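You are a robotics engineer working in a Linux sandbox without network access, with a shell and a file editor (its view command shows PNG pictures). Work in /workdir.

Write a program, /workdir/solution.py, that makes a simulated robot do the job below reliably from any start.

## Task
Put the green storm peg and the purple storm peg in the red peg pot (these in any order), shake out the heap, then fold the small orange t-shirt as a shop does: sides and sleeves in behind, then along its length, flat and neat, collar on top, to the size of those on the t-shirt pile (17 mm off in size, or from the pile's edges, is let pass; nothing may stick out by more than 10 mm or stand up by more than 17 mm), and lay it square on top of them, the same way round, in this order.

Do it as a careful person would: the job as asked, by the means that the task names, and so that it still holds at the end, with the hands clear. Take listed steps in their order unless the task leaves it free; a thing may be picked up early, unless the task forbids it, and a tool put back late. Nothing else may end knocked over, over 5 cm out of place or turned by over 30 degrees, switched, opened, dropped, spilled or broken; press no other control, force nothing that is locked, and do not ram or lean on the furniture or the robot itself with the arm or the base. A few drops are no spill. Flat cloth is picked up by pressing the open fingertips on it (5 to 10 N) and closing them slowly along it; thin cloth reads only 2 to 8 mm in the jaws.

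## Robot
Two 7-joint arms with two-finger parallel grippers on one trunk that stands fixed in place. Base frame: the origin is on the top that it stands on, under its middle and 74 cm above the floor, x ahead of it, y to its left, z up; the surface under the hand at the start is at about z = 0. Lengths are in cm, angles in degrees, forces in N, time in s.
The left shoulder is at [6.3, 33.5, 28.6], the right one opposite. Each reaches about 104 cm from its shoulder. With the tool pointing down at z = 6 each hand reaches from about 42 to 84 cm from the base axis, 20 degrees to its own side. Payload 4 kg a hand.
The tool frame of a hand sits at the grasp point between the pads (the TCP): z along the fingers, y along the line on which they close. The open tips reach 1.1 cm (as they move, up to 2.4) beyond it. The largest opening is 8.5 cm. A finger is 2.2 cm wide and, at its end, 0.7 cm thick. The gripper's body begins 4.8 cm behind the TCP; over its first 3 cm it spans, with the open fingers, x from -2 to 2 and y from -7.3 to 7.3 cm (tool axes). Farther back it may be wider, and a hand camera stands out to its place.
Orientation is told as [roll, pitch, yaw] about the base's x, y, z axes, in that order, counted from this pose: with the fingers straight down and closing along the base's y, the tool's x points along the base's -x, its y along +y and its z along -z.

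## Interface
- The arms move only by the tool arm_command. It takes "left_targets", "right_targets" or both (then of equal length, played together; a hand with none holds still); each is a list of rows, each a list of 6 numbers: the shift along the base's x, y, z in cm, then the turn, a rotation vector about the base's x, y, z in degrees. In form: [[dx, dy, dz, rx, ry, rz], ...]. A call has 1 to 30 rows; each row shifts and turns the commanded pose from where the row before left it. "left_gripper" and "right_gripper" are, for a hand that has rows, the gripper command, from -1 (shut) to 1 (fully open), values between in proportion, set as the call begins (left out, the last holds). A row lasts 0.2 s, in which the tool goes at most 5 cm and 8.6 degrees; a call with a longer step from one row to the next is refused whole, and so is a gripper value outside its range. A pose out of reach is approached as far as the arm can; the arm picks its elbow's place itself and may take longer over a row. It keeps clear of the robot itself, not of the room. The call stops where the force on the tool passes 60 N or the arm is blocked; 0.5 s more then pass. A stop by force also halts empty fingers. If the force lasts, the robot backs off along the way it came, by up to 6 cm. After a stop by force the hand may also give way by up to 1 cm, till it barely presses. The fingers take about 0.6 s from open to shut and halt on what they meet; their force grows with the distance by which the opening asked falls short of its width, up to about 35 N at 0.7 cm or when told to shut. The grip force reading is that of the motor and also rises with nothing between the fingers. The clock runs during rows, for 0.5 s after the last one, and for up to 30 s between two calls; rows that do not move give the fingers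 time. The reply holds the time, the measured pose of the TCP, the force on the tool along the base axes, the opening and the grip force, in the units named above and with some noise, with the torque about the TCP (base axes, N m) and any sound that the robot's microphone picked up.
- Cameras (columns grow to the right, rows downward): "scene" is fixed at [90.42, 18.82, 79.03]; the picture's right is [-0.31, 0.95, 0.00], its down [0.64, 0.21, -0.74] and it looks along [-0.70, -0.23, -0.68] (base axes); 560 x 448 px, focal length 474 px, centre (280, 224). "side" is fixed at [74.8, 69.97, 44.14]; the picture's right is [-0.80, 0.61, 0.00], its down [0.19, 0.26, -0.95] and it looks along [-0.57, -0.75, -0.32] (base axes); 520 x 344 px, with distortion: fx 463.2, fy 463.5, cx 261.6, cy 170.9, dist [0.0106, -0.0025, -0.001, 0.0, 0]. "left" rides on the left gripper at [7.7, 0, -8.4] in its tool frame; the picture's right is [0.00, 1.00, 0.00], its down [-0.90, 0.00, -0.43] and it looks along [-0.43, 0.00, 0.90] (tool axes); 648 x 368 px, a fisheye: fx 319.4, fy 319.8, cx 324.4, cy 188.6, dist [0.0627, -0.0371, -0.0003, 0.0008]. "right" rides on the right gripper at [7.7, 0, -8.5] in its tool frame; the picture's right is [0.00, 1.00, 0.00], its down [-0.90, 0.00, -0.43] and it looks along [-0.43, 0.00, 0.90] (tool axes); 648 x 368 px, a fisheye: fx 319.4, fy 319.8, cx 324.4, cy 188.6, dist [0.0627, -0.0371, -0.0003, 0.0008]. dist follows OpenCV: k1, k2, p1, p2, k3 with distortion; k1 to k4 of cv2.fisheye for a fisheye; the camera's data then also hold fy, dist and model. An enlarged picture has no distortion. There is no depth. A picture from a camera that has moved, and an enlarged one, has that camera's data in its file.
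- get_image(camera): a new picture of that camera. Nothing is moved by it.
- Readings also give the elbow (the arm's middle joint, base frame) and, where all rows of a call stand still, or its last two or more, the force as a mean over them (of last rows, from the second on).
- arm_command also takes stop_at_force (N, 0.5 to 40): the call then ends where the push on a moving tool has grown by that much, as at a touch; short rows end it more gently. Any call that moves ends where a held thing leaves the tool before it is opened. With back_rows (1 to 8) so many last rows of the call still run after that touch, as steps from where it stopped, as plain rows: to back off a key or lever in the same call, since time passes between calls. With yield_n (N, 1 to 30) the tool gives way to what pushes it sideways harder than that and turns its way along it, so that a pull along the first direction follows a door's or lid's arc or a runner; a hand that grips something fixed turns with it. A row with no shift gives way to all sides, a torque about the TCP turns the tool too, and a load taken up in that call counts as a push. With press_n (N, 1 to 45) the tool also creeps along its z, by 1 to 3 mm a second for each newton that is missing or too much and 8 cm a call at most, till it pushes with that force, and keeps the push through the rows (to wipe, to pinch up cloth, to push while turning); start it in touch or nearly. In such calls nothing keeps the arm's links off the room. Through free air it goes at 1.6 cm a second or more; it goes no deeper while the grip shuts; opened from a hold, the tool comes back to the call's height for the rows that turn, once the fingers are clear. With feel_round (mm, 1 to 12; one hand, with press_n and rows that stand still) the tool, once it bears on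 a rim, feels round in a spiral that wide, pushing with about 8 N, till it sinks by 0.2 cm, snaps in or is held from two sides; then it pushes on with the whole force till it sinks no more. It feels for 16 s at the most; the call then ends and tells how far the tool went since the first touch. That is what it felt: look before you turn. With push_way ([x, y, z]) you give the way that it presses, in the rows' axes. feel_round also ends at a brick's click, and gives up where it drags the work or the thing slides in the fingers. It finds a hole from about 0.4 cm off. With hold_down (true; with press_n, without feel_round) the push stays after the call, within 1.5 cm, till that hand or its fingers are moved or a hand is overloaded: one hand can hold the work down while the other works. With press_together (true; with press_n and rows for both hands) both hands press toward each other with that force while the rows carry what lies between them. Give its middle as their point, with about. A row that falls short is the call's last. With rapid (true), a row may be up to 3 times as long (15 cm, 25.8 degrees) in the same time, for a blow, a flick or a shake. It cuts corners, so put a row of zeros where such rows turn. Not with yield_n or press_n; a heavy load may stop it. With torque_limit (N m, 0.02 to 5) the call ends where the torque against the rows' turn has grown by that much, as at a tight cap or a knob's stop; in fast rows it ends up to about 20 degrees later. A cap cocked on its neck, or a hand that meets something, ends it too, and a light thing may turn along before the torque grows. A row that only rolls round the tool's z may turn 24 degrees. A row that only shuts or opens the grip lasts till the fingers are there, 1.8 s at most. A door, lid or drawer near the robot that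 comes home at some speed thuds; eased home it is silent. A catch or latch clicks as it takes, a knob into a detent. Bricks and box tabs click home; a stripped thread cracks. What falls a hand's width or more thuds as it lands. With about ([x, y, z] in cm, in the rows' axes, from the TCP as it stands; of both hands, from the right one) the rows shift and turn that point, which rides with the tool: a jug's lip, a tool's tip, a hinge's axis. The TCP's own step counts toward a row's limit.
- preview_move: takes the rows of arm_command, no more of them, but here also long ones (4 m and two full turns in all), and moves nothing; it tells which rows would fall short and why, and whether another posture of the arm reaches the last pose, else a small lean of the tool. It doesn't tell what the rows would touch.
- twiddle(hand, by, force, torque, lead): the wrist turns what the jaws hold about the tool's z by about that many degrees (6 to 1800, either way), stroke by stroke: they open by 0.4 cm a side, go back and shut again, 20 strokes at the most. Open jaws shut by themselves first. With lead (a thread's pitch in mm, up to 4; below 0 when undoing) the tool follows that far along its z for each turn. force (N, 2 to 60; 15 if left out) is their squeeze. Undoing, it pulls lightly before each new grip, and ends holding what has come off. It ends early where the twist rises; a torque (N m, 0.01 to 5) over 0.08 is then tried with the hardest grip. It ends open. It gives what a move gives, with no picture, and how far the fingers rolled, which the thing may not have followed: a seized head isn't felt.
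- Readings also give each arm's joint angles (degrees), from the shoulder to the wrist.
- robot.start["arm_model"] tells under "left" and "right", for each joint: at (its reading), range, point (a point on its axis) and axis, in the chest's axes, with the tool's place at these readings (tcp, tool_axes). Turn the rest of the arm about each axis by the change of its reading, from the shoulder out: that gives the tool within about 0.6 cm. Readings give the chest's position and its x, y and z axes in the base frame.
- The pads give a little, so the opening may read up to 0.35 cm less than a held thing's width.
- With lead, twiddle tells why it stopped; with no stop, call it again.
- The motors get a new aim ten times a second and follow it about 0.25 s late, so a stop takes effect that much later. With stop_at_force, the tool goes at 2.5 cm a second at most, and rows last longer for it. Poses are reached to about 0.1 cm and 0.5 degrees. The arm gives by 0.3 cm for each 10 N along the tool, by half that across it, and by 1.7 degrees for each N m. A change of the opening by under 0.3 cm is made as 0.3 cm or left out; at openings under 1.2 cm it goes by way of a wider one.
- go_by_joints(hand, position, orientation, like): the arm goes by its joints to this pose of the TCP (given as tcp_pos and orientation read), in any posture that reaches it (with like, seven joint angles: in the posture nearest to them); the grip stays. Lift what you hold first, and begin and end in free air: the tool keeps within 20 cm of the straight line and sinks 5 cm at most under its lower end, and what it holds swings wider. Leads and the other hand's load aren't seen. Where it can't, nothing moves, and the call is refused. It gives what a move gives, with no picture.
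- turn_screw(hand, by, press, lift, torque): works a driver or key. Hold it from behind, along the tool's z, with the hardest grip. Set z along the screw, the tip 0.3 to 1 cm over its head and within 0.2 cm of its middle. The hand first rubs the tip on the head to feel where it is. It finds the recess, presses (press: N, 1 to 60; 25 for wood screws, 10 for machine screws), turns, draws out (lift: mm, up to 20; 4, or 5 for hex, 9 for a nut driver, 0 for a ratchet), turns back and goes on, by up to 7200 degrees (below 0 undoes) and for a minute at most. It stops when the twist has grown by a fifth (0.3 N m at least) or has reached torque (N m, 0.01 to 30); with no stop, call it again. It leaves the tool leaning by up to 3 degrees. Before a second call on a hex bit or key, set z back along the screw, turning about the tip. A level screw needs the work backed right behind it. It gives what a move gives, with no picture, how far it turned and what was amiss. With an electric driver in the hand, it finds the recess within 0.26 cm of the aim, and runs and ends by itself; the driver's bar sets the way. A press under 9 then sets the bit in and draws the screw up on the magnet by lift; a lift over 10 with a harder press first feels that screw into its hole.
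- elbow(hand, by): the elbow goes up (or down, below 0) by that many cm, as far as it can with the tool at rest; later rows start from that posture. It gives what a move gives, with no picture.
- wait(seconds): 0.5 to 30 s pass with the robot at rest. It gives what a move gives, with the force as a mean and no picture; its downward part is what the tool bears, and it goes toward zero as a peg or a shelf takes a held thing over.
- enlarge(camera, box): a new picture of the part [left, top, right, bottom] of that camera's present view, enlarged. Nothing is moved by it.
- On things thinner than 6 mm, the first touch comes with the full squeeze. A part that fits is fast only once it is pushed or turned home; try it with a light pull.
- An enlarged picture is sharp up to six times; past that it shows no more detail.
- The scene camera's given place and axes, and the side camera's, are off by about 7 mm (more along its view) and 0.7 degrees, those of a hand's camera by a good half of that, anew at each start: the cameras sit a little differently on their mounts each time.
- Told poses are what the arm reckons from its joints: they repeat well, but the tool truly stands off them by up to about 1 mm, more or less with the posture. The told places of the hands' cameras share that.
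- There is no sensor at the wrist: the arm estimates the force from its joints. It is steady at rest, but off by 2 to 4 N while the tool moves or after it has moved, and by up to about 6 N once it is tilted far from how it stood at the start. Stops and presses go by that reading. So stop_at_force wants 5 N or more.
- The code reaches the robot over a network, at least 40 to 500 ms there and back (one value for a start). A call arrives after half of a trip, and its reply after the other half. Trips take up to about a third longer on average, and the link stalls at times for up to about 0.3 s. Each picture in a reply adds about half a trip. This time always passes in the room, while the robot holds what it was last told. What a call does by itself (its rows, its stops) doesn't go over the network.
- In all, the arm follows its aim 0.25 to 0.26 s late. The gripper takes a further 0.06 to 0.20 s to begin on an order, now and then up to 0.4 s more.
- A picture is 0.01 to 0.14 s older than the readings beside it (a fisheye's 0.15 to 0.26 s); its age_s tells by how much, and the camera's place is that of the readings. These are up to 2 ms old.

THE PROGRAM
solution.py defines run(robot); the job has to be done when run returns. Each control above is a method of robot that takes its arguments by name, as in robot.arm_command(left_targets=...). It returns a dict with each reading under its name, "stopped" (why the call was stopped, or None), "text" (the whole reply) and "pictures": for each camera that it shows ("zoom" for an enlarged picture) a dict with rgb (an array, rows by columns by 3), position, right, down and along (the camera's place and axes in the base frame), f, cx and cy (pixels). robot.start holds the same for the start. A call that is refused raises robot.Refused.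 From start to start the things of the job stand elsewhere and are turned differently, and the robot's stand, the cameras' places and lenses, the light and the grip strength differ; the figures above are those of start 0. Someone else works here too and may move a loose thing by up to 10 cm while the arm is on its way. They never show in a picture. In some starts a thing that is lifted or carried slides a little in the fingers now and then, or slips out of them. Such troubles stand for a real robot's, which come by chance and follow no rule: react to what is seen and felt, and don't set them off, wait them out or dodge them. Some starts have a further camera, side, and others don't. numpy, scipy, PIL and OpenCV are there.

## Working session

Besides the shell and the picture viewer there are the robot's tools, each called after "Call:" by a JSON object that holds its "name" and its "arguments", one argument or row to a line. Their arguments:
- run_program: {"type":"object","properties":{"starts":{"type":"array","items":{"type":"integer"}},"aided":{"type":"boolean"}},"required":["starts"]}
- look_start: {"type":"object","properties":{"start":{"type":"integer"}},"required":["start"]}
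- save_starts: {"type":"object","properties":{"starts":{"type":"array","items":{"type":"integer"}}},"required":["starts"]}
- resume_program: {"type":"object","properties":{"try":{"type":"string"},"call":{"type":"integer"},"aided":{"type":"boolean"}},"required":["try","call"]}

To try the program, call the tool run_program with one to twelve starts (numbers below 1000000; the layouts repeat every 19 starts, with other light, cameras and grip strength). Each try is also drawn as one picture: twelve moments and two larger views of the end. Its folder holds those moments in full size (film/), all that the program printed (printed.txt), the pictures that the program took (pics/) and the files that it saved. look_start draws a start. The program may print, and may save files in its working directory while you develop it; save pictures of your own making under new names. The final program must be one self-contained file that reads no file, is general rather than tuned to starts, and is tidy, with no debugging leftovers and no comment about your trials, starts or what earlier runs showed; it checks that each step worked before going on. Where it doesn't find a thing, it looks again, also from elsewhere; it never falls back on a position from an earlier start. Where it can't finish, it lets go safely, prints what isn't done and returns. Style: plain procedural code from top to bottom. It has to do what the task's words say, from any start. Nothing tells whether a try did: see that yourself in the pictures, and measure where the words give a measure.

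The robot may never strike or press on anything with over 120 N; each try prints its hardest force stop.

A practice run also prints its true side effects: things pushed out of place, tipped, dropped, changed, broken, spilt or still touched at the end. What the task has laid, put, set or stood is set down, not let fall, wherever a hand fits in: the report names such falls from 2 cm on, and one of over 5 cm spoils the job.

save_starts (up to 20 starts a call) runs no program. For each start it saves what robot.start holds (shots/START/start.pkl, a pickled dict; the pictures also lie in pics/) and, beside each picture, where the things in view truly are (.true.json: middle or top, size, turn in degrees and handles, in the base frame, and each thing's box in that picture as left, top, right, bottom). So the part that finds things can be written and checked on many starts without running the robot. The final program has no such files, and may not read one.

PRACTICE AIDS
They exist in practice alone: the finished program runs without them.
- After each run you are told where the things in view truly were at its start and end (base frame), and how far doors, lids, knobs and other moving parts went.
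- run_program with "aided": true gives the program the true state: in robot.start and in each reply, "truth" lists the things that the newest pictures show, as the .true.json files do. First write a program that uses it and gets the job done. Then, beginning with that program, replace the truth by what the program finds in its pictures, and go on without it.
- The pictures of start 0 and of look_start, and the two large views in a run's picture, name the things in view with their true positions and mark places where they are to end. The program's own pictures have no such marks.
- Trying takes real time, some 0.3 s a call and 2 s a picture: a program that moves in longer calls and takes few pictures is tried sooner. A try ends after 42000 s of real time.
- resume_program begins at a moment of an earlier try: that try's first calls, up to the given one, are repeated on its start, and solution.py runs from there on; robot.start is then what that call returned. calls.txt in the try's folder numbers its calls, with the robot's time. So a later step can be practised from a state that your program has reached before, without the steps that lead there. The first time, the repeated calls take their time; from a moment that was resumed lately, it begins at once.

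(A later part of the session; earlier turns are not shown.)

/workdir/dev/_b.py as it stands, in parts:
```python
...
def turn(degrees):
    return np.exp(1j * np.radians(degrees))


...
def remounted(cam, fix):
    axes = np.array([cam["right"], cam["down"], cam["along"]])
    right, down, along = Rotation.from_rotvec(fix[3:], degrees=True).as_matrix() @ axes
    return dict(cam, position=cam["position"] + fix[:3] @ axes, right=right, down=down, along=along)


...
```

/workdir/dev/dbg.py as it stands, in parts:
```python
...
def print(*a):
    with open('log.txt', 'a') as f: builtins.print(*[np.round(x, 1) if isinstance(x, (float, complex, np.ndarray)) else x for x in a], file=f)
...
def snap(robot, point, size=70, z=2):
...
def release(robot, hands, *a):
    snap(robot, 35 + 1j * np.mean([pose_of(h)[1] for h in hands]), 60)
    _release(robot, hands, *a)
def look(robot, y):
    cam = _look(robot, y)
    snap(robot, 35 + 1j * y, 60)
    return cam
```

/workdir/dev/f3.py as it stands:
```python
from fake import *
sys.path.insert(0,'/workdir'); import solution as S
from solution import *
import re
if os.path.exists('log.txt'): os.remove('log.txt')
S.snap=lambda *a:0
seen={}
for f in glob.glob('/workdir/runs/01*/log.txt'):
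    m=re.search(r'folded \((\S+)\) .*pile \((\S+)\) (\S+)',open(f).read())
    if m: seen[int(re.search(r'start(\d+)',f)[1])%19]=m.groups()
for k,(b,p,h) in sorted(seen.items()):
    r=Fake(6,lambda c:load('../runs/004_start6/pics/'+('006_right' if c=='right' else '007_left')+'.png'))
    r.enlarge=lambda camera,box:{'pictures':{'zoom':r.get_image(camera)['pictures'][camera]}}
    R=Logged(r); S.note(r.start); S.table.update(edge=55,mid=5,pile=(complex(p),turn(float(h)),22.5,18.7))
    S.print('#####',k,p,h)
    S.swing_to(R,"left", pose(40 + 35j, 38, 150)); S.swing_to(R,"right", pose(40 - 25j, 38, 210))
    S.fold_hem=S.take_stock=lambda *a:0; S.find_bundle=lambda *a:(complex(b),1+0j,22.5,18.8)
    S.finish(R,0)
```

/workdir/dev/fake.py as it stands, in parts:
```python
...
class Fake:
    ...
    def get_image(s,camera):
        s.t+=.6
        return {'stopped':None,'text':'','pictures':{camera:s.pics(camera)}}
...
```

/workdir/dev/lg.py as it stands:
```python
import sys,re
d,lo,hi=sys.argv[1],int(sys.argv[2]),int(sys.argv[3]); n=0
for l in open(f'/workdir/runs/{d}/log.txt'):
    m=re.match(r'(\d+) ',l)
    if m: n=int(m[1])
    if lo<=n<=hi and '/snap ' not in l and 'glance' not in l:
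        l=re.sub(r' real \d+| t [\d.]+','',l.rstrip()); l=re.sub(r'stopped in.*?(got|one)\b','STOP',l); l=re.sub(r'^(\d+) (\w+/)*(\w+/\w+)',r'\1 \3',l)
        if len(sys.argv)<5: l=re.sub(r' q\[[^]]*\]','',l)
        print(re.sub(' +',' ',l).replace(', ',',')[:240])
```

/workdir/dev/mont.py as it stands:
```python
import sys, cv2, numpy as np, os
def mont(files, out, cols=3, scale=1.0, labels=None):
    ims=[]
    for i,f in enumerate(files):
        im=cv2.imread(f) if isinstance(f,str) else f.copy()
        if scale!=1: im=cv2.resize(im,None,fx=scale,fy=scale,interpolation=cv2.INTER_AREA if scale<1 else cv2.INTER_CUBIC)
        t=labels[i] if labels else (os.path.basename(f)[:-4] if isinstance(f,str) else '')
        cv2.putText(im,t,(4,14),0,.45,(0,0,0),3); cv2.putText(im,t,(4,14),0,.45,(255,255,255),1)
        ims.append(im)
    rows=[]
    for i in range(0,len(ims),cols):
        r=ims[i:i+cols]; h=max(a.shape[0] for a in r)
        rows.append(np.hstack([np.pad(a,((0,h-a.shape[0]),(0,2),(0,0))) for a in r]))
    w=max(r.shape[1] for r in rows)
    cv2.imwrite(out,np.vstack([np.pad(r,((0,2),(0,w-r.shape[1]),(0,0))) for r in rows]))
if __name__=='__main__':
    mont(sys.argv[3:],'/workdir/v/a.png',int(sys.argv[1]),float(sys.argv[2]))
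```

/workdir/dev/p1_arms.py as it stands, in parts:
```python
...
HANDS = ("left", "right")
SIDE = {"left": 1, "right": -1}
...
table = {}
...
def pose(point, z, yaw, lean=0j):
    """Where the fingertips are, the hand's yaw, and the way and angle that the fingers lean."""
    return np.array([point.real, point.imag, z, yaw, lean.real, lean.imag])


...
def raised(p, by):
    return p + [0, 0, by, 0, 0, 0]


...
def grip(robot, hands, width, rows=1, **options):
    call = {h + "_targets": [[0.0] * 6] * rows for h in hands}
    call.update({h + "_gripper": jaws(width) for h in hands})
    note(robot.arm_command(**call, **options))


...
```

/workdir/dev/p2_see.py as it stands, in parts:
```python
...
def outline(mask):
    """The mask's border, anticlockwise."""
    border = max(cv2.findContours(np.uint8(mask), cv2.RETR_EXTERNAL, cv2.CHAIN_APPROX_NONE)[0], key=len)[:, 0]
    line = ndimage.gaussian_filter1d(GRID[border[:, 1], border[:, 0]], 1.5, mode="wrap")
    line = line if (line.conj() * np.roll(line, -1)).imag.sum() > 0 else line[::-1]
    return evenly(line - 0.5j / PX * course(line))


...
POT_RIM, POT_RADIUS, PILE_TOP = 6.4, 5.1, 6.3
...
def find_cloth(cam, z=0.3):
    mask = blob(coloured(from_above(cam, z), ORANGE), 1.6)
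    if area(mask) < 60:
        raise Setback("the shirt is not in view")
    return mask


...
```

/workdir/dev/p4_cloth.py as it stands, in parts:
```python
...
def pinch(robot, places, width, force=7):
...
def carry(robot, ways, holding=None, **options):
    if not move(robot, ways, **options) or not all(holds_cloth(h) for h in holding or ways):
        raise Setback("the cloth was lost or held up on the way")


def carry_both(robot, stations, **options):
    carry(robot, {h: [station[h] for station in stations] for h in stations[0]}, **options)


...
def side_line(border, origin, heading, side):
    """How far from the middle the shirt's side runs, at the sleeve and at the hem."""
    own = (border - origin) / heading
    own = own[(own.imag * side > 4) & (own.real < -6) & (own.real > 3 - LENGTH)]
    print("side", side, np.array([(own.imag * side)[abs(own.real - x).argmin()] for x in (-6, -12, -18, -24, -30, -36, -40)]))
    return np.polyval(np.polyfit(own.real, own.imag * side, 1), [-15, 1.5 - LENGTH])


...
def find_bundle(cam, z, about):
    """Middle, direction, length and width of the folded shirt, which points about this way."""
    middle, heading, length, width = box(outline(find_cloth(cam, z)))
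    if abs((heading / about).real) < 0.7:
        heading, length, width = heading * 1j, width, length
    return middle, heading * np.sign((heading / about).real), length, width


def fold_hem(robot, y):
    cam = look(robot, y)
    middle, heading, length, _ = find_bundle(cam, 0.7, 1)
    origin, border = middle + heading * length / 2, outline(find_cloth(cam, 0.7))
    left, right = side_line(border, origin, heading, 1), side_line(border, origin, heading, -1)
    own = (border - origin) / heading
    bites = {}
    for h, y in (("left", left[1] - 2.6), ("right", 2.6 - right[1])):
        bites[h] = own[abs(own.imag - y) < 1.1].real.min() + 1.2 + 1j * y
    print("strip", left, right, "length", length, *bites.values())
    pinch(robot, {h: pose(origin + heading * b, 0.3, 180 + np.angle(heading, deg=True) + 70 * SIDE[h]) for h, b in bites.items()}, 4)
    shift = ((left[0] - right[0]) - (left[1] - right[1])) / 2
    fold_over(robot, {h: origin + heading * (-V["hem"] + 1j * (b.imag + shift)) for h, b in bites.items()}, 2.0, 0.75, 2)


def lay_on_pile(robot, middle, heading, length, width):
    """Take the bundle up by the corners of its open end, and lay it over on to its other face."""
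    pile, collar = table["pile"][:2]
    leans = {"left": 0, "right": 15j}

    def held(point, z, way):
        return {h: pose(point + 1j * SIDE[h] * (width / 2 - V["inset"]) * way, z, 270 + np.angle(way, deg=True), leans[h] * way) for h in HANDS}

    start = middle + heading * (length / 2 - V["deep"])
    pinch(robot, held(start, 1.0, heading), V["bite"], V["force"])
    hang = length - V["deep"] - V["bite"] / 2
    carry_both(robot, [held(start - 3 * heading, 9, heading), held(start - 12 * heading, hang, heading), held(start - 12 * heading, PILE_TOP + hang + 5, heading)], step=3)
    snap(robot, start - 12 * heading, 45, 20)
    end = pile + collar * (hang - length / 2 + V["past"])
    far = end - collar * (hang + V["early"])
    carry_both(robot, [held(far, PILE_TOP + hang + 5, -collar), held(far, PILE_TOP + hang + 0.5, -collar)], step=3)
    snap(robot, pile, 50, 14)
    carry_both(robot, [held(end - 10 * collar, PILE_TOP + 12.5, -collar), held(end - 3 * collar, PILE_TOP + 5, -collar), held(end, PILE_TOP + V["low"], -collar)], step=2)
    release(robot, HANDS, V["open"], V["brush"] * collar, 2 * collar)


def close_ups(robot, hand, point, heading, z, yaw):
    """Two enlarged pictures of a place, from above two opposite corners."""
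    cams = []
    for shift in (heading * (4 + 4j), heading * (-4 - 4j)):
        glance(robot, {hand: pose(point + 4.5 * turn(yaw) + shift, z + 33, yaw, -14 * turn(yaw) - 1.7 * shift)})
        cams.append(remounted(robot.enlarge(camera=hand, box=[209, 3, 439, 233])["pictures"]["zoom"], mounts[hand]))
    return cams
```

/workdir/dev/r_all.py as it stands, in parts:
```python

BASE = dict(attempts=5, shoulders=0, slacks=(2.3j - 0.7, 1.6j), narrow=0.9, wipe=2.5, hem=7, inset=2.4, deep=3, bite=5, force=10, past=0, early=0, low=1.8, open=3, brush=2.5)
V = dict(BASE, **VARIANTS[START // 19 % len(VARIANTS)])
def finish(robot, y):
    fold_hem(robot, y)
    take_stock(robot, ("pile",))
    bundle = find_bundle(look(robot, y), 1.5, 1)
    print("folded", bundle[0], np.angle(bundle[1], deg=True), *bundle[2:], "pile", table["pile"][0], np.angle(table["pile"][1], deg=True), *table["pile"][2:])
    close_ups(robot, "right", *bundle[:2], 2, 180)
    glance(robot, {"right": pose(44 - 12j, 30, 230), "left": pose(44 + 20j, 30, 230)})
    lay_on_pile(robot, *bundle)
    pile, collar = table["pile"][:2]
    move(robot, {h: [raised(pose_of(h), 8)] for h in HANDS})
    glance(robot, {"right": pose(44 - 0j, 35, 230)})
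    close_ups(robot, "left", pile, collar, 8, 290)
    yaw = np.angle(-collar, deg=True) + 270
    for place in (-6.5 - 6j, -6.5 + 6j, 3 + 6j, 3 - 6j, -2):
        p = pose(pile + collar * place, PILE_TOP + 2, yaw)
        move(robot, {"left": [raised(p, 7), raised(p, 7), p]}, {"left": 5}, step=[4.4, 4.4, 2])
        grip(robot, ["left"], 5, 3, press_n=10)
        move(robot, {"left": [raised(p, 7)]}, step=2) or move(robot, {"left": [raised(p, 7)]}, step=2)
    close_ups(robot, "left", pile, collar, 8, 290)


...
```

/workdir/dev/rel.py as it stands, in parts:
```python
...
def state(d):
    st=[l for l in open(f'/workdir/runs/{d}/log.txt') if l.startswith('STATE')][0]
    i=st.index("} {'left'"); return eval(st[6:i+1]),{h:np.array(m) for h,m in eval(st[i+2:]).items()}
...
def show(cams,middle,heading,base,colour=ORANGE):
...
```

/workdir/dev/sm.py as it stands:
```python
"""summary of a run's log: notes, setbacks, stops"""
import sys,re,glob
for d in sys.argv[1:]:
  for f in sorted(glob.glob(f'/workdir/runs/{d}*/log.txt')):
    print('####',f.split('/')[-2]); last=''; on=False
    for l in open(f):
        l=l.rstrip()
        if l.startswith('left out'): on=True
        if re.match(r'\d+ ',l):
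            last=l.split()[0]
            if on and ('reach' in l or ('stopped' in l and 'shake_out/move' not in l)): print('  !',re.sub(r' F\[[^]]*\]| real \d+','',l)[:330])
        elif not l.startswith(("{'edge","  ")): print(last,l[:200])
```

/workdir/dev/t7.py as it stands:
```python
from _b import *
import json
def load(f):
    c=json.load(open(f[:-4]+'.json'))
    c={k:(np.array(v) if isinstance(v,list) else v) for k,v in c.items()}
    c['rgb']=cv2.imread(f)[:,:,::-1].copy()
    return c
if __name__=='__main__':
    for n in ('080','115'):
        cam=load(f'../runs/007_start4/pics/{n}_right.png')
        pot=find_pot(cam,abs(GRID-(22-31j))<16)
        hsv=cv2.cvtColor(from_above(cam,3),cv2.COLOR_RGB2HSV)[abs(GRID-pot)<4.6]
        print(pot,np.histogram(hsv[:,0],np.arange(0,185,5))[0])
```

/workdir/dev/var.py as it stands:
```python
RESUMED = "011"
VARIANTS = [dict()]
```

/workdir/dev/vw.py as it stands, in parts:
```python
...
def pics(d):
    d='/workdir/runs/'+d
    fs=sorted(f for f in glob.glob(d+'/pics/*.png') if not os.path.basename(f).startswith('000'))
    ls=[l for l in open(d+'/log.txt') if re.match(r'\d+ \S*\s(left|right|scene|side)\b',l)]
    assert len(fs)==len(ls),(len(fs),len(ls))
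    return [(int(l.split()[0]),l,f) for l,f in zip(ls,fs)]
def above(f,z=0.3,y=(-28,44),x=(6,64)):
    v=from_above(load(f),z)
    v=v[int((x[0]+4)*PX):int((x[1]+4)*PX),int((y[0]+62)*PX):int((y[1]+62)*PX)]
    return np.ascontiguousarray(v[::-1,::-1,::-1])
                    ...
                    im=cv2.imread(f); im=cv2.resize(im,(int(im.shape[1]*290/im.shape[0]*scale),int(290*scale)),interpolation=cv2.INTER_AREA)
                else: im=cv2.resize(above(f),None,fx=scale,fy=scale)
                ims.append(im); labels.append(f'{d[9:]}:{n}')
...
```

```bash
cd /workdir/dev; cat > res.py <<'E'
"""res.py cols glob... : close-ups of a run as pictures and height maps, with numbers"""
from rel import *
ims=[];lab=[]
for spec in sys.argv[2:]:
  spec,*which=spec.split(':')
  for d in sorted(os.path.basename(p) for p in glob.glob('/workdir/runs/'+spec)):
    txt=open(f'/workdir/runs/{d}/log.txt').read()
    m=re.findall(r'folded \((\S+)\) (\S+) .*pile \((\S+)\) (\S+)',txt)
    if not m: continue
    T,M=state(d); b,bh,p,ph=m[-1]
    P=[(n,l,remounted(load(f),M[l.split()[2]])) for n,l,f in pics(d) if 'close_ups' in l]
    for k in range(0,len(P)-1,2):
        if which and str(k//2) not in which[0]: continue
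        mid,head,base=(b,bh,0) if ' right' in P[k][1][:60] else (p,ph,6.3)
        v,h,pc,q,ext=show([P[k][2],P[k+1][2]],complex(mid),turn(float(head)),base)
        top=float((re.findall(r'top ([\d.]+)',P[k][1])+[0])[0])-base
        print(d[:3],d[9:],P[k][0],'top %.1f'%top,'z',pc.round(1),'x %.1f %.1f y %.1f %.1f'%ext,'size %.1f %.1f'%(ext[1]-ext[0],ext[3]-ext[2]))
        cv2.rectangle(v,(150-93,170-112),(150+93,170+112),(255,255,255),1)
        ims+=[v,h]; lab+=[f'{d[:3]}_{d[9:]}:{P[k][0]}','top %.1f med %.1f'%(top,pc[1])]
mont(ims,'/workdir/v/b.png',int(sys.argv[1]),1 if len(ims)<=12 else 0.72,lab)
E
python3 res.py 6 '013*'; python3 lg.py 013_start237 1 40 | cut -c1-200; python3 vw.py 3 1.3 '013*:(release/snap|lay_on_pile/snap|finish/look/snap)'; python3 -c "
import cv2,numpy as np
a,b=cv2.imread('/workdir/v/a.png'),cv2.imread('/workdir/v/b.png'); w=max(a.shape[1],b.shape[1])
cv2.imwrite('/workdir/v/a.png',np.vstack([np.pad(x,((0,0),(0,w-x.shape[1]),(0,0))) for x in (a,b)]))"
```

```text
2 look/picture right pot [25.3,-26.6] 0 pile [32.3,51.1,5.2] 120.0 own [[11.8,-3.5,1.2],[11.1,2.1,1.7],[41.5,-3.4,4.9],[39.1,-2.7,0.5]] neck [53.1,-0.7,0.2] open 0.5 top 4.9
side 1 [9.1 9.4 9.3 9.4 9.5 9.2 9. ]
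side -1 [8.9 9.4 9.5 9.5 9.4 9.4 9.5]
strip [9.4 9.3] [9.4 9.5] length 44.8 (-43.6+6.7j) (-42-6.9j)
7 come_down/move L[11.4,6.9,1,246.8,-0.1,0.2] w3.96 F[1,0,-2] R[12.3,-6.8,1,106.8,-0.1,0.1] w3.96 F[0,0,0]
8 come_down/grip L[10.9,6.3,0.4,245.9,-0.5,-0.9] w3.99 F[0,0,2] R[12.3,-6.8,0.3,106.8,0.1,0.0] w3.99 F[0,0,6]
9 pinch/grip L[11.2,6.4,0.5,246.6,-0.1,-0.8] w0.33 F[3,-1,6] R[12.5,-6.7,0.5,106.7,0.4,0.2] w0.43 F[0,2,7]
10 carry/move L[48.3,5.3,1.9,246.9,0.1,0.8] w0.33 F[0,-2,-3] R[47.3,-9,2.2,106.7,-0.2,-0.1] w0.43 F[0,0,0]
12 release/move L[52.3,5,13.9,246.9,0.2,0.8] w3.0 F[2,-1,0] R[51.2,-9.2,14.1,106.8,-0.3,-0.2] w3.04 F[0,0,0]
15 take_stock/picture left pot [25.3,-26.6] 0 own [[51.4,-6.6,0.6],[52.5,0.5,0.4],[42.0,-3.2,3.1],[37.8,-2.4,0.5]] neck [51.8,-0.5,0.2] open 0.3 top 4.6
16 take_stock/picture right pot [25.3,-26.6] 0 own [[51.4,-6.6,0.6],[52.5,0.5,0.4],[42.0,-3.2,3.1],[37.8,-2.4,0.5]] neck [51.8,-0.5,0.2] open 0.3 top 4.6
18 look/picture right pot [25.3,-26.6] 0 pile [32.3,51.1,5.2] 120.0 own [[51.4,-6.6,0.6],[52.5,0.5,0.4],[42.0,-3.2,3.1],[37.8,-2.4,0.5]] neck [51.8,-0.5,0.2] open 0.3 top 4.6
folded (42.1-2j) -0.3 21.6 20.2 pile (32.4+51j) -149.0 22.6 18.8
21 finish/close_ups right pot [25.3,-26.6] 0 pile [32.3,51.1,5.2] 120.0 own [[51.4,-6.6,0.6],[52.5,0.5,0.4],[42.0,-3.2,3.1],[37.8,-2.4,0.5]] neck [51.8,-0.5,0.2] open 0.3 top 4.6
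23 finish/close_ups right pot [25.3,-26.6] 0 pile [32.3,51.1,5.2] 120.0 own [[51.4,-6.6,0.6],[52.5,0.5,0.4],[42.0,-3.2,3.1],[37.8,-2.4,0.5]] neck [51.8,-0.5,0.2] open 0.3 top 4.6
26 come_down/move L[50,5.6,1.7,269.9,-0.2,0.0] w5.05 F[0,0,-1] R[49.8,-9.8,2,269.6,0.1,14.9] w5.05 F[0,0,-1]
27 come_down/grip L[50.1,5.6,0.4,269.8,-0.4,-0.3] w5.12 F[-2,0,10] R[49.9,-9.3,0.6,269.6,0,14.9] w5.08 F[-2,-2,5]
28 pinch/grip L[50.1,5.5,0.8,269.9,-0.3,-0.3] w0.76 F[-2,-2,10] R[49.9,-9.2,0.8,269.8,0.1,15.0] w0.53 F[-3,-1,10]
29 carry/move L[37.9,5.9,26.9,269.4,0.3,0.4] w0.63 F[-2,0,-2] R[37.8,-9.9,27,269.7,0.1,14.8] w0.53 F[0,0,-1]
31 carry/move L[37.7,63.2,22.8,300.9,-0.2,0.1] w0.63 F[1,0,-3] R[45.8,50.1,22.9,300.7,8.5,46.3] w0.49 F[-1,-1,-2]
33 carry/move L[24,55,8.1,301.2,0.3,-0.1] w0.63 F[1,-1,-2] R[31.8,41.7,8.1,300.9,-5.5,19.3] w0.49 F[-1,-1,0]
35 release/move L[20.1,52.7,20.1,301.2,0.4,-0.0] w3.04 F[-1,-2,-2] R[27.9,39.3,20.1,300.9,-5.6,19.2] w3.0 F[0,-1,-2]
36 finish/move L[20.1,52.7,28.1,301.2,0.3,0.1] w3.04 F[1,-1,-1] R[27.9,39.3,28.1,300.8,-4.2,22.8] w3.0 F[0,-1,-2]
40 finish/close_ups left pot [25.3,-26.6] 0 pile [32.3,51.1,5.2] 120.0 own [[29.1,43.8,8.8],[23.5,50.7,9.3],[36.8,51.3,6.7],[37.4,53.7,8.2]] neck [26.1,49.2,8.3] open 0.3 top 10.3Traceback (most recent call last):
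  File "/workdir/dev/res.py", line 11, in <module>
    P=[(n,l,remounted(load(f),M[l.split()[2]])) for n,l,f in pics(d) if 'close_ups' in l]
                                                             ~~~~^^^
  File "/workdir/dev/vw.py", line 10, in pics
    assert len(fs)==len(ls),(len(fs),len(ls))
           ^^^^^^^^^^^^^^^^
AssertionError: (18, 17)
Traceback (most recent call last):
  File "/workdir/dev/vw.py", line 21, in <module>
    for n,l,f in pics(d):
                 ~~~~^^^
  File "/workdir/dev/vw.py", line 10, in pics
    assert len(fs)==len(ls),(len(fs),len(ls))
           ^^^^^^^^^^^^^^^^
AssertionError: (18, 17)
[ WARN:0@0.033] global loadsave.cpp:275 findDecoder imread_('/workdir/v/b.png'): can't open/read file: check file path/integrity
Traceback (most recent call last):
  File "<string>", line 3, in <module>
    a,b=cv2.imread('/workdir/v/a.png'),cv2.imread('/workdir/v/b.png'); w=max(a.shape[1],b.shape[1])
                                                                                        ^^^^^^^
AttributeError: 'NoneType' object has no attribute 'shape'
```

View /workdir/v/a.png

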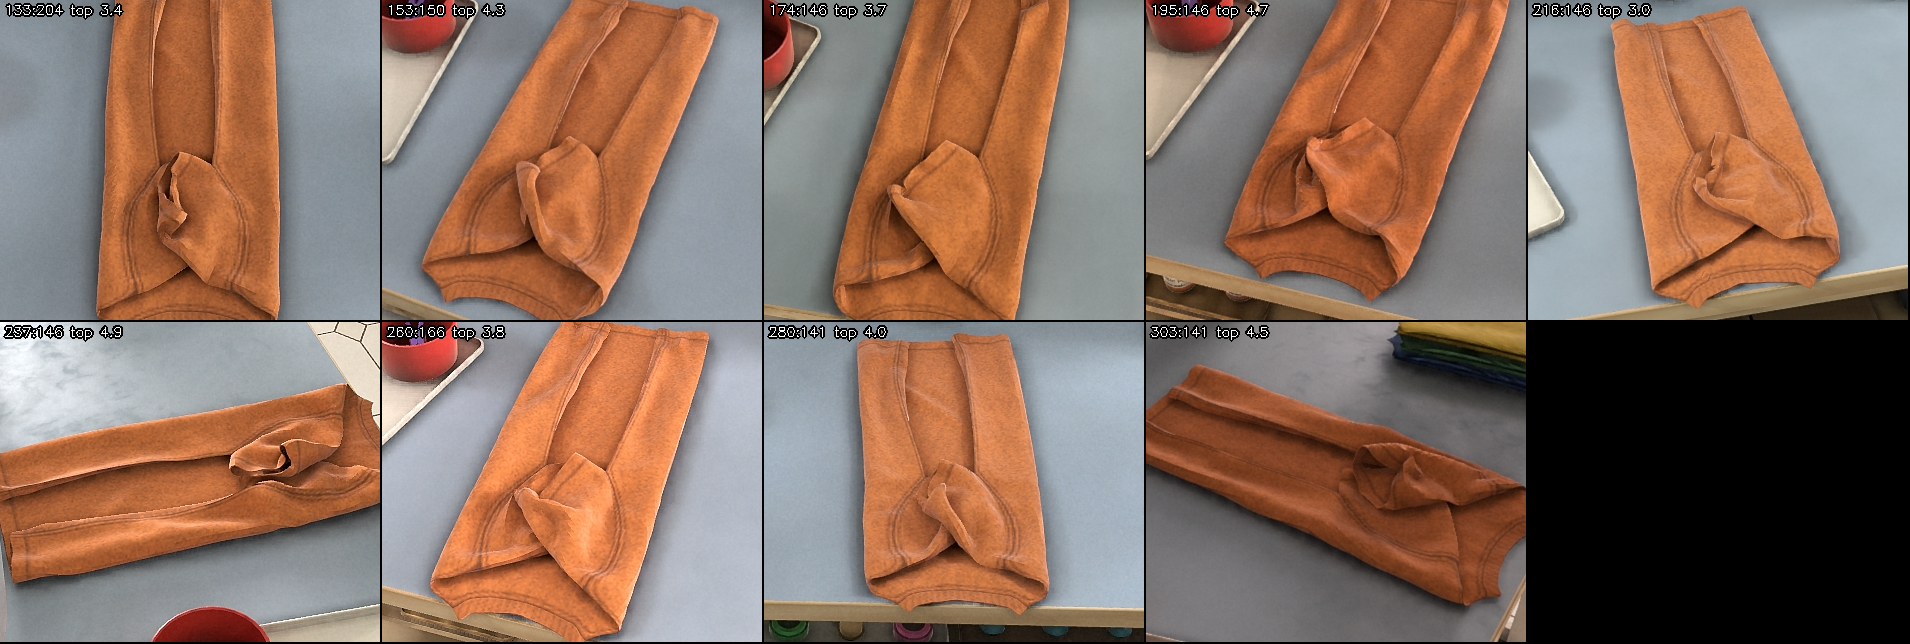

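```bash
cd /workdir/dev; sed -i 's/    assert len(fs)==len(ls),(len(fs),len(ls))/    fs=fs[len(fs)-len(ls):]/' vw.py; cat > st.py <<'E'
import cv2,numpy as np
a,b=cv2.imread('/workdir/v/a.png'),cv2.imread('/workdir/v/b.png'); w=max(a.shape[1],b.shape[1])
cv2.imwrite('/workdir/v/a.png',np.vstack([np.pad(x,((0,0),(0,w-x.shape[1]),(0,0))) for x in (a,b)]))
E
ls ../runs/013_start237/pics | grep png | tr '\n' ' '; python3 res.py 6 '013*' && python3 vw.py 5 1 '013*:(release/snap|lay_on_pile/snap)' && python3 st.py
```

```text
179_zoom.png 181_right.png 182_scene.png 183_zoom.png 191_zoom.png 195_left.png 196_right.png 199_right.png 200_zoom.png 202_zoom.png 204_zoom.png 212_zoom.png 214_zoom.png 216_zoom.png 223_zoom.png 227_zoom.png 245_zoom.png 247_zoom.png 013 237 21 top 4.6 z [1.5 2.4 3.5 4. ] x -10.8 11.7 y -14.1 12.2 size 22.5 26.3
013 237 40 top 4.0 z [1.5 2.3 3.2 4.1] x -10.8 11.3 y -9.9 9.6 size 22.1 19.5
013 237 60 top 3.4 z [1.3 2.1 2.8 3.4] x -10.8 11.3 y -10.0 9.7 size 22.1 19.7
```

View /workdir/v/a.png

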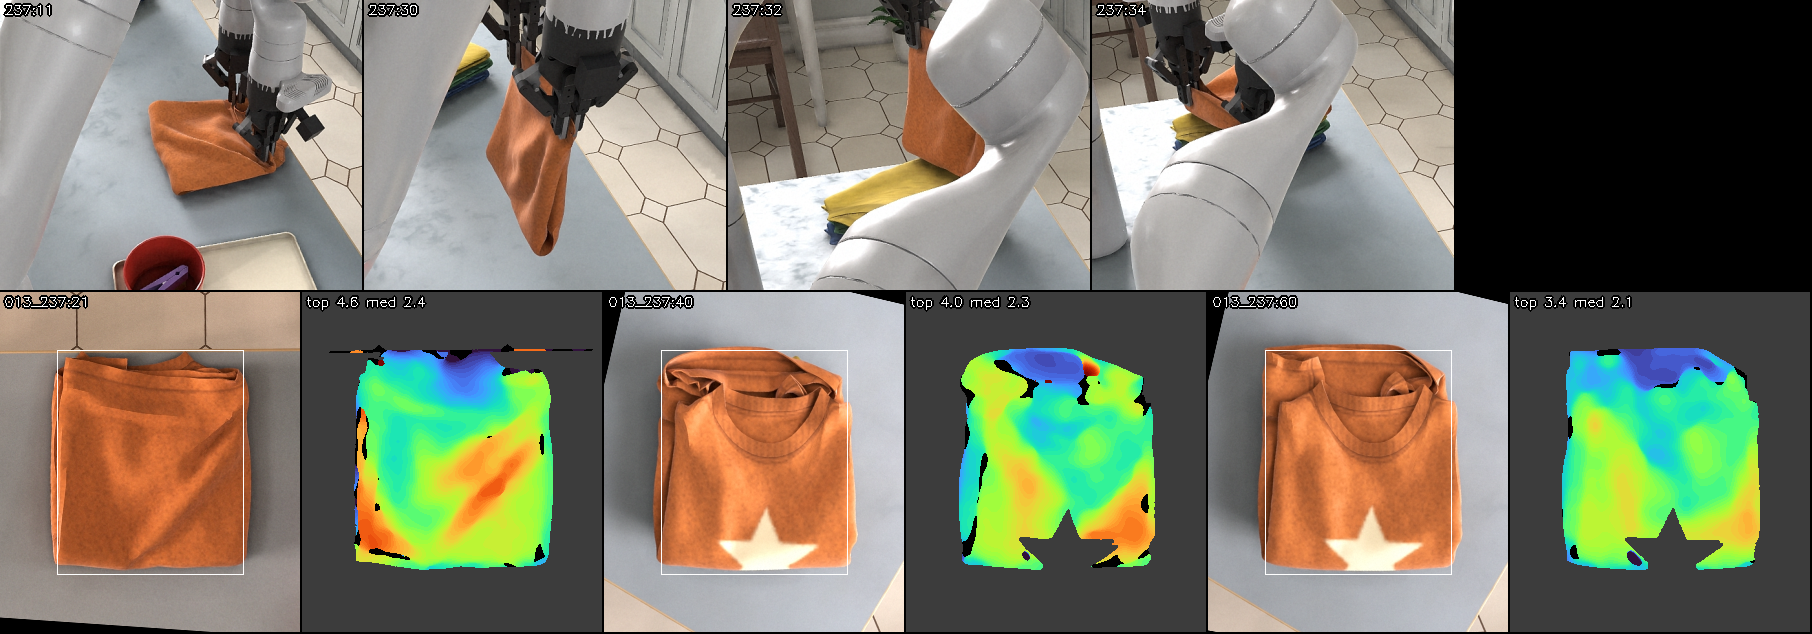

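```bash
cd /workdir/dev; python3 - <<'E'
def sub(f,a,b):
    s=open(f).read(); assert s.count(a)==1,(f,a,s.count(a)); open(f,'w').write(s.replace(a,b))
f='p4_cloth.py'
sub(f,'''V["bite"], V["force"])
''','''V["bite"], V["force"])
    peek(robot)
''')
sub(f,'''    snap(robot, start - 12 * heading, 45, 20)
''','''    peek(robot)
''')
sub(f,'''    snap(robot, pile, 50, 14)
''','')
sub(f,'''    release(robot, HANDS, V["open"], V["brush"] * collar, 2 * collar)''','''    peek(robot)
    grip(robot, HANDS, V["open"], 2)
    peek(robot)
    release(robot, HANDS, V["open"], V["brush"] * collar, 2 * collar)''')
sub(f,'''(-V["hem"] + 1j * (b.imag + shift))''','''(-V["hem"] + sum(bites.values()).real / 2 - b.conjugate() + 1j * shift)''')
open('dbg.py','a').write('''def peek(robot):
    if V.get("peek"):
        for h in HANDS: robot.get_image(camera=h)
''')
sub('vw.py','''                else: im=cv2.resize(above(f)''','''                elif 'peek' in l: im=cv2.resize(cv2.imread(f)[60:,100:548],None,fx=scale,fy=scale)
                else: im=cv2.resize(above(f)''')
open('var.py','w').write('RESUMED = "011"\nVARIANTS = [dict(peek=1, early=3, hem=8)]\n')
E
./mk.sh p1_arms.py p2_see.py p3_pegs.py p4_cloth.py dbg.py var.py r_all.py; grep -h -E "^side" ../runs/011*/log.txt | awk 'NR%3==1'
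```

```text
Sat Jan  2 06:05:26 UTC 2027
side -1 [ 9.9  9.7  9.8  9.9  9.9 10.   9.8]
side -1 [9.4 9.3 9.  8.9 8.9 8.8 8.5]
side -1 [10.2 10.   9.6  9.4  9.2  9.2  9.2]
side -1 [10.3 10.   9.8  9.5  9.5  9.4  9.6]
side -1 [9.8 9.8 9.6 9.5 9.7 9.7 9.6]
side -1 [10.4 10.3 10.3 10.2 10.1 10.   9.9]
side -1 [9.9 9.8 9.5 9.4 9.4 9.2 9. ]
side -1 [ 9.7  9.9  9.6  9.7  9.9 10.   9.9]
side -1 [ 9.1  9.4  9.5  9.8 10.1 10.3 10.2]
```

Call:
{"name": "resume_program", "arguments": {
  "try": "011_start237",
  "call": 146,
  "aided": true
}}

```text
start 237: the program ran to its end; ended at 396 s after 69 calls; force stops 0; side effects: none; picture: runs/014_start237/film.png
truly, at the start (base frame, cm): green storm peg middle [41.4, -28.4, 1.2], turned -91.0 degrees; red peg pot middle [25.2, -26.3, 3.4], turned 173.0 degrees; purple storm peg middle [35.4, -27.6, 1.2], turned -105.0 degrees; small orange t-shirt middle [29.2, 3.1, 3.0], its own corners (two of the hem, then the upper outer ends) [[30.0, -3.9, 0.2], [29.4, 1.6, 0.1], [39.4, 6.8, 0.1], [21.7, -2.8, 0.1]], the middle of its top edge [31.9, 11.8, 0.4], 20% lying open; peg tray middle [31.9, -27.2, 0.6], turned 83.0 degrees
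truly, at the end (base frame, cm): green storm peg middle [25.2, -26.7, 1.6], turned -162.0 degrees; red peg pot middle [25.3, -26.6, 3.4], turned 172.0 degrees; purple storm peg middle [25.5, -26.7, 3.2], turned -160.0 degrees; small orange t-shirt middle [34.9, 57.0, 6.6], its own corners (two of the hem, then the upper outer ends) [[28.8, 42.7, 8.1], [23.0, 47.9, 7.9], [36.4, 58.5, 10.4], [41.6, 62.5, 3.3]], the middle of its top edge [28.6, 62.3, 5.2], 34% lying open; folded yellow t-shirt middle [32.3, 51.1, 5.2], turned 120.0 degrees; folded green t-shirt middle [32.9, 51.3, 3.1], turned 121.0 degrees; folded blue t-shirt middle [31.7, 51.8, 1.0], turned 118.0 degrees
```

```bash
cd /workdir/dev; python3 res.py 6 '014*' && python3 vw.py 4 1 '014*:peek' && python3 st.py
```

```text
014 237 21 top 4.6 z [1.7 2.5 3.4 4. ] x -11.1 11.8 y -14.4 12.0 size 22.9 26.4
014 237 47 top 4.7 z [0.5 1.9 3.7 4.7] x -15.2 10.8 y -11.2 9.8 size 26.0 21.0
014 237 67 top 4.1 z [0.3 1.6 2.9 3.7] x -15.1 10.8 y -11.3 9.9 size 25.9 21.2
```

View /workdir/v/a.png

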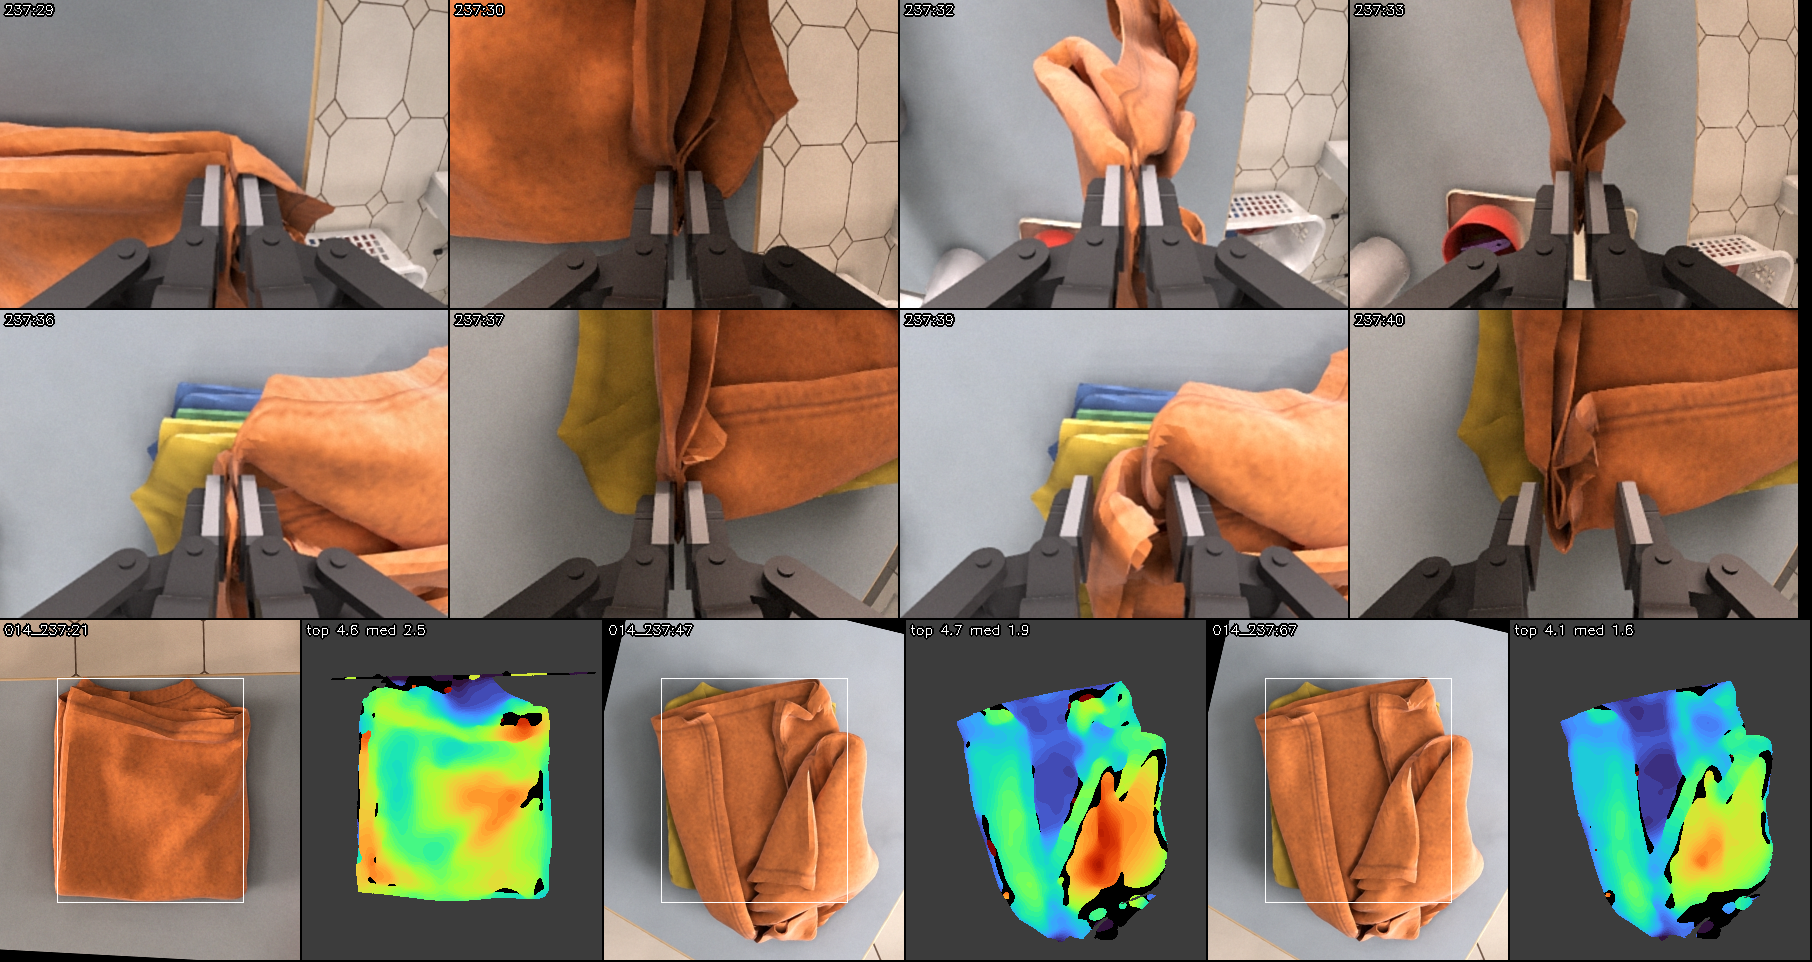

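```bash
cd /workdir/dev; python3 - <<'E'
def sub(f,a,b):
    s=open(f).read(); assert s.count(a)==1,(f,a,s.count(a)); open(f,'w').write(s.replace(a,b))
f='p4_cloth.py'
s=open(f).read()
a=s.index('def close_ups(')
s=s[:a]+'''def fold_collar(robot, y):
    cam = look(robot, y)
    middle, heading, length, _ = find_bundle(cam, 0.7, 1)
    origin, border = middle + heading * length / 2, outline(find_cloth(cam, 0.7))
    sides = {h: side_line(border, origin, heading, SIDE[h]) for h in HANDS}
    own = (border - origin) / heading
    hem = np.median(own[(abs(own.imag) < 6) & (own.real < -length / 2)].real)
    yaw, places, ends = 180 + np.angle(heading, deg=True), {}, {}
    for h, side in SIDE.items():
        y = side * (sides[h][0] - V["cin"])
        bite = own[abs(own.imag - y) < 0.5].real.max() - V["cdeep"] + 1j * y
        end = hem + V["cend"] - bite.conjugate() + 0.5j * ((sides["left"][1] - sides["right"][1]) - (sides["left"][0] - sides["right"][0]))
        places[h], ends[h] = pose(origin + heading * bite, 0.3, yaw + 105 * side), pose(origin + heading * end, 2, yaw + 75 * side)
        print("collar", h, bite, end, "hem", hem, sides[h])
    pinch(robot, places, V["cbite"], 8)
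    peek(robot)
    carry(robot, {h: [raised(p + t * (ends[h] - p), V["chigh"] * (1 - abs(2 * t - 1)) ** 0.8) for t in np.linspace(0, 1, 9)[1:]] for h, p in places.items()}, step=3)
    peek(robot)
    release(robot, HANDS, 3, -V["cwipe"] * heading, -2 * heading)


def lift_on_pile(robot, middle, heading, length, width):
    """Take the bundle up by its shoulders, and lay it down again from its fold on."""
    pile, collar = table["pile"][:2]
    leans = {"left": 0, "right": V["rlean"]}

    def held(point, z, way):
        return {h: pose(point - 1j * SIDE[h] * (width / 2 - V["inset"]) * way, z, 270 - V["skew"] * SIDE[h] + np.angle(-way, deg=True), -leans[h] * way) for h in HANDS}

    start = middle + heading * (length / 2 - V["deep"])
    pinch(robot, held(start, 1.0, heading), V["bite"], V["force"])
    peek(robot)
    hang = length - V["deep"] - V["bite"] / 2
    carry_both(robot, [held(start - 3 * heading, 8, heading), held(start - 14 * heading, hang, heading), held(start - 17 * heading, PILE_TOP + hang + 5, heading)], step=3)
    end = pile + collar * (length / 2 - V["deep"] + V["past"])
    far = end - collar * (hang + V["early"])
    carry_both(robot, [held(far, PILE_TOP + hang + 5, collar), held(far, PILE_TOP + hang + 0.5, collar)], step=3)
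    carry_both(robot, [held(end - 10 * collar, PILE_TOP + 11, collar), held(end - 3 * collar, PILE_TOP + 4, collar), held(end, PILE_TOP + V["low"], collar)], step=2)
    peek(robot)
    release(robot, HANDS, V["open"], V["brush"] * collar, 1 * collar)


'''+s[a:]
open(f,'w').write(s)
f='r_all.py'
sub(f,'''    fold_hem(robot, y)
''','''    (fold_collar if V["way"] == "G" else fold_hem)(robot, y)
''')
sub(f,'''look(robot, y), 1.5, 1)''','''look(robot, y), 1.5, -1 if V["way"] == "G" else 1)''')
sub(f,'''    lay_on_pile(robot, *bundle)''','''    (lift_on_pile if V["way"] == "G" else lay_on_pile)(robot, *bundle)''')
sub(f,'''pose(44 - 12j, 30, 230), "left": pose(44 + 20j, 30, 230)''','''pose(36 - 12j, 30, 250), "left": pose(36 + 16j, 30, 230)''')
sub(f,'''open=3, brush=2.5)''','''open=3, brush=2.5,
            way="G", cin=1.8, cdeep=1.3, cend=3, cbite=4, chigh=16.5, cwipe=2.5, rlean=10j, skew=15)''')
open('var.py','w').write('RESUMED = "011"\nVARIANTS = [dict(peek=1, deep=5.5, bite=5, open=5, brush=0, past=-1, early=1, low=1.5)]\n')
E
sed -i 's/S.fold_hem=S.take_stock/S.fold_collar=S.fold_hem=S.take_stock/; s/(complex(b),1+0j,22.5,18.8)/(22+0j,-1+0j,22.5,18.8)/' f3.py
./mk.sh p1_arms.py p2_see.py p3_pegs.py p4_cloth.py dbg.py var.py r_all.py; timeout 550 python3 f3.py; grep -E 'short' log.txt | cut -c1-230; sed -n 8,24p log.txt | cut -c1-200
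```

```text
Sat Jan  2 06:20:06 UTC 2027
6 finish/close_ups right
7 finish/close_ups/glance/move t 18.3 real 0   R[21.5,4,35,180,7.2,-6.8] w8.5 F[0,0,0] q[47,20,-40,76,20,95,-86]
8 finish/close_ups right
9 finish/glance/move t 21.0 real 0   L[36,16,30,230,-0,-0.0] w8.5 F[0,0,0] q[22,6,-9,98,1,77,-80] R[36,-12,30,250,0,0.0] w8.5 F[0,0,0] q[-3,13,-47,94,10,78,25]
10 pinch/come_down/glance/move t 22.9 real 0   L[16.3,7,14.7,255,-0,-0.0] w5.0 F[0,0,0] q[47,9,-24,127,5,45,-149] R[16.3,-7,14.8,285,-1.8,5.3] w5.0 F[0,0,0] q[11,12,-59,130,10,40,28]
11 lift_on_pile/pinch/come_down/move t 24.8 real 0   L[16.3,7,1.7,255,-0,0.0] w5.0 F[0,0,0] q[60,30,-11,137,22,15,-166] R[16.3,-7,1.8,285,-1.8,5.3] w5.0 F[0,0,0] q[47,30,-21,141,43,9,-3]
12 lift_on_pile/pinch/come_down/grip t 26.3 real 0   L[16.3,7,1.7,255,-0,0.0] w5.0 F[0,0,0] q[60,30,-11,137,22,15,-166] R[16.3,-7,1.8,285,-1.8,5.3] w5.0 F[0,0,0] q[47,30,-21,141,43,9,-3]
13 finish/lift_on_pile/pinch/grip t 27.4 real 0   L[16.3,7,1.7,255,-0,0.0] w0.3 F[0,0,0] q[60,30,-11,137,22,15,-166] R[16.3,-7,1.8,285,-1.8,5.3] w0.3 F[0,0,0] q[47,30,-21,141,43,9,-3]
14 finish/lift_on_pile/peek left
15 finish/lift_on_pile/peek right
16 lift_on_pile/carry_both/carry/move t 31.7 real 0   L[33.2,7,25.8,255,0,-0.0] w0.3 F[0,0,0] q[23,13,-25,98,6,70,-125] R[33.2,-7,25.8,285,0,10.0] w0.3 F[0,0,0] q[-20,19,-72,104,13,63,50]
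17 lift_on_pile/carry_both/carry/move t 36.2 real 0   L[48.4,53.2,21.3,251.6,0,0.0] w0.3 F[0,0,0] q[-27,25,-2,87,1,67,-47] R[47.6,39.2,21.3,281.6,10.6,27.3] w0.3 F[0,0,0] q[48,63,-45,31,40,64,32]
18 lift_on_pile/carry_both/carry/move t 39.1 real 0   L[33,54.1,7.8,251.6,-0,0.0] w0.3 F[0,0,0] q[-39,23,-1,123,0,34,-34] R[32.1,40.1,7.8,281.6,1.9,13.7] w0.3 F[0,0,0] q[60,72,-42,31,40,71,21]
19 finish/lift_on_pile/peek left
20 finish/lift_on_pile/peek right
21 lift_on_pile/release/release/move t 42.8 real 0   L[32,54.1,19.8,251.6,0,0.0] w5.0 F[0,0,0] q[-40,10,-1,113,0,57,-32] R[31.1,40.2,19.8,281.6,3.6,18.5] w5.0 F[0,0,0] q[60,62,-44,32,39,75,20]
22 finish/move t 43.9 real 0   L[32,54.1,27.8,251.6,0,0.0] w5.0 F[0,0,0] q[-40,5,-1,103,0,72,-32] R[31.1,40.1,27.8,281.6,5.2,23.2] w5.0 F[0,0,0] q[59,56,-45,32,38,76,20]
```

Call:
{"name": "resume_program", "arguments": {
  "try": "011_start237",
  "call": 146,
  "aided": true
}}

```text
start 237: the program ran to its end; ended at 391 s after 68 calls; force stops 0; side effects: none; picture: runs/015_start237/film.png
truly, at the start (base frame, cm): green storm peg middle [41.4, -28.4, 1.2], turned -91.0 degrees; red peg pot middle [25.2, -26.3, 3.4], turned 173.0 degrees; purple storm peg middle [35.4, -27.6, 1.2], turned -105.0 degrees; small orange t-shirt middle [29.2, 3.1, 3.0], its own corners (two of the hem, then the upper outer ends) [[30.0, -3.9, 0.2], [29.4, 1.6, 0.1], [39.4, 6.8, 0.1], [21.7, -2.8, 0.1]], the middle of its top edge [31.9, 11.8, 0.4], 20% lying open; peg tray middle [31.9, -27.2, 0.6], turned 83.0 degrees
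truly, at the end (base frame, cm): green storm peg middle [25.2, -26.7, 1.6], turned -162.0 degrees; red peg pot middle [25.3, -26.6, 3.4], turned 172.0 degrees; purple storm peg middle [25.5, -26.7, 3.2], turned -160.0 degrees; small orange t-shirt middle [36.2, 51.3, 7.3], its own corners (two of the hem, then the upper outer ends) [[32.7, 43.5, 6.4], [39.1, 42.2, 0.2], [34.9, 58.2, 6.7], [37.7, 52.4, 7.8]], the middle of its top edge [24.5, 49.1, 6.6], 29% lying open; folded yellow t-shirt middle [32.3, 51.1, 5.2], turned 120.0 degrees; folded green t-shirt middle [32.9, 51.3, 3.1], turned 121.0 degrees; folded blue t-shirt middle [31.7, 51.8, 1.0], turned 118.0 degrees
```

```bash
cd /workdir/dev; python3 sm.py 015 | grep -v -E "STATE|attempts"; python3 res.py 6 '015*' ; python3 vw.py 4 1 '015*:peek' && python3 st.py
```

```text
#### 015_start237
4 side 1 [9.1 9.4 9.3 9.4 9.5 9.2 9. ]
4 side -1 [8.9 9.4 9.5 9.5 9.4 9.4 9.5]
4 collar left (-2.3+7.6j) (-38.3+7.5j) hem -43.6 [9.4 9.3]
4 collar right (-2.9-7.6j) (-37.7-7.7j) hem -43.6 [9.4 9.5]
22 folded (22.5-0.8j) -178.2 21.9 20.9 pile (32.4+51j) -148.6 22.6 18.8
015 237 24 top 4.3 z [1.3 2.2 3.5 4.1] x -10.8 10.8 y -10.3 10.3 size 21.6 20.6
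015 237 45 top 6.5 z [0.7 2.8 5.  6.4] x -12.2 8.8 y -11.0 11.3 size 21.0 22.3
015 237 65 top 5.4 z [0.3 2.3 3.9 5.2] x -12.4 9.2 y -10.8 11.2 size 21.6 22.0
```

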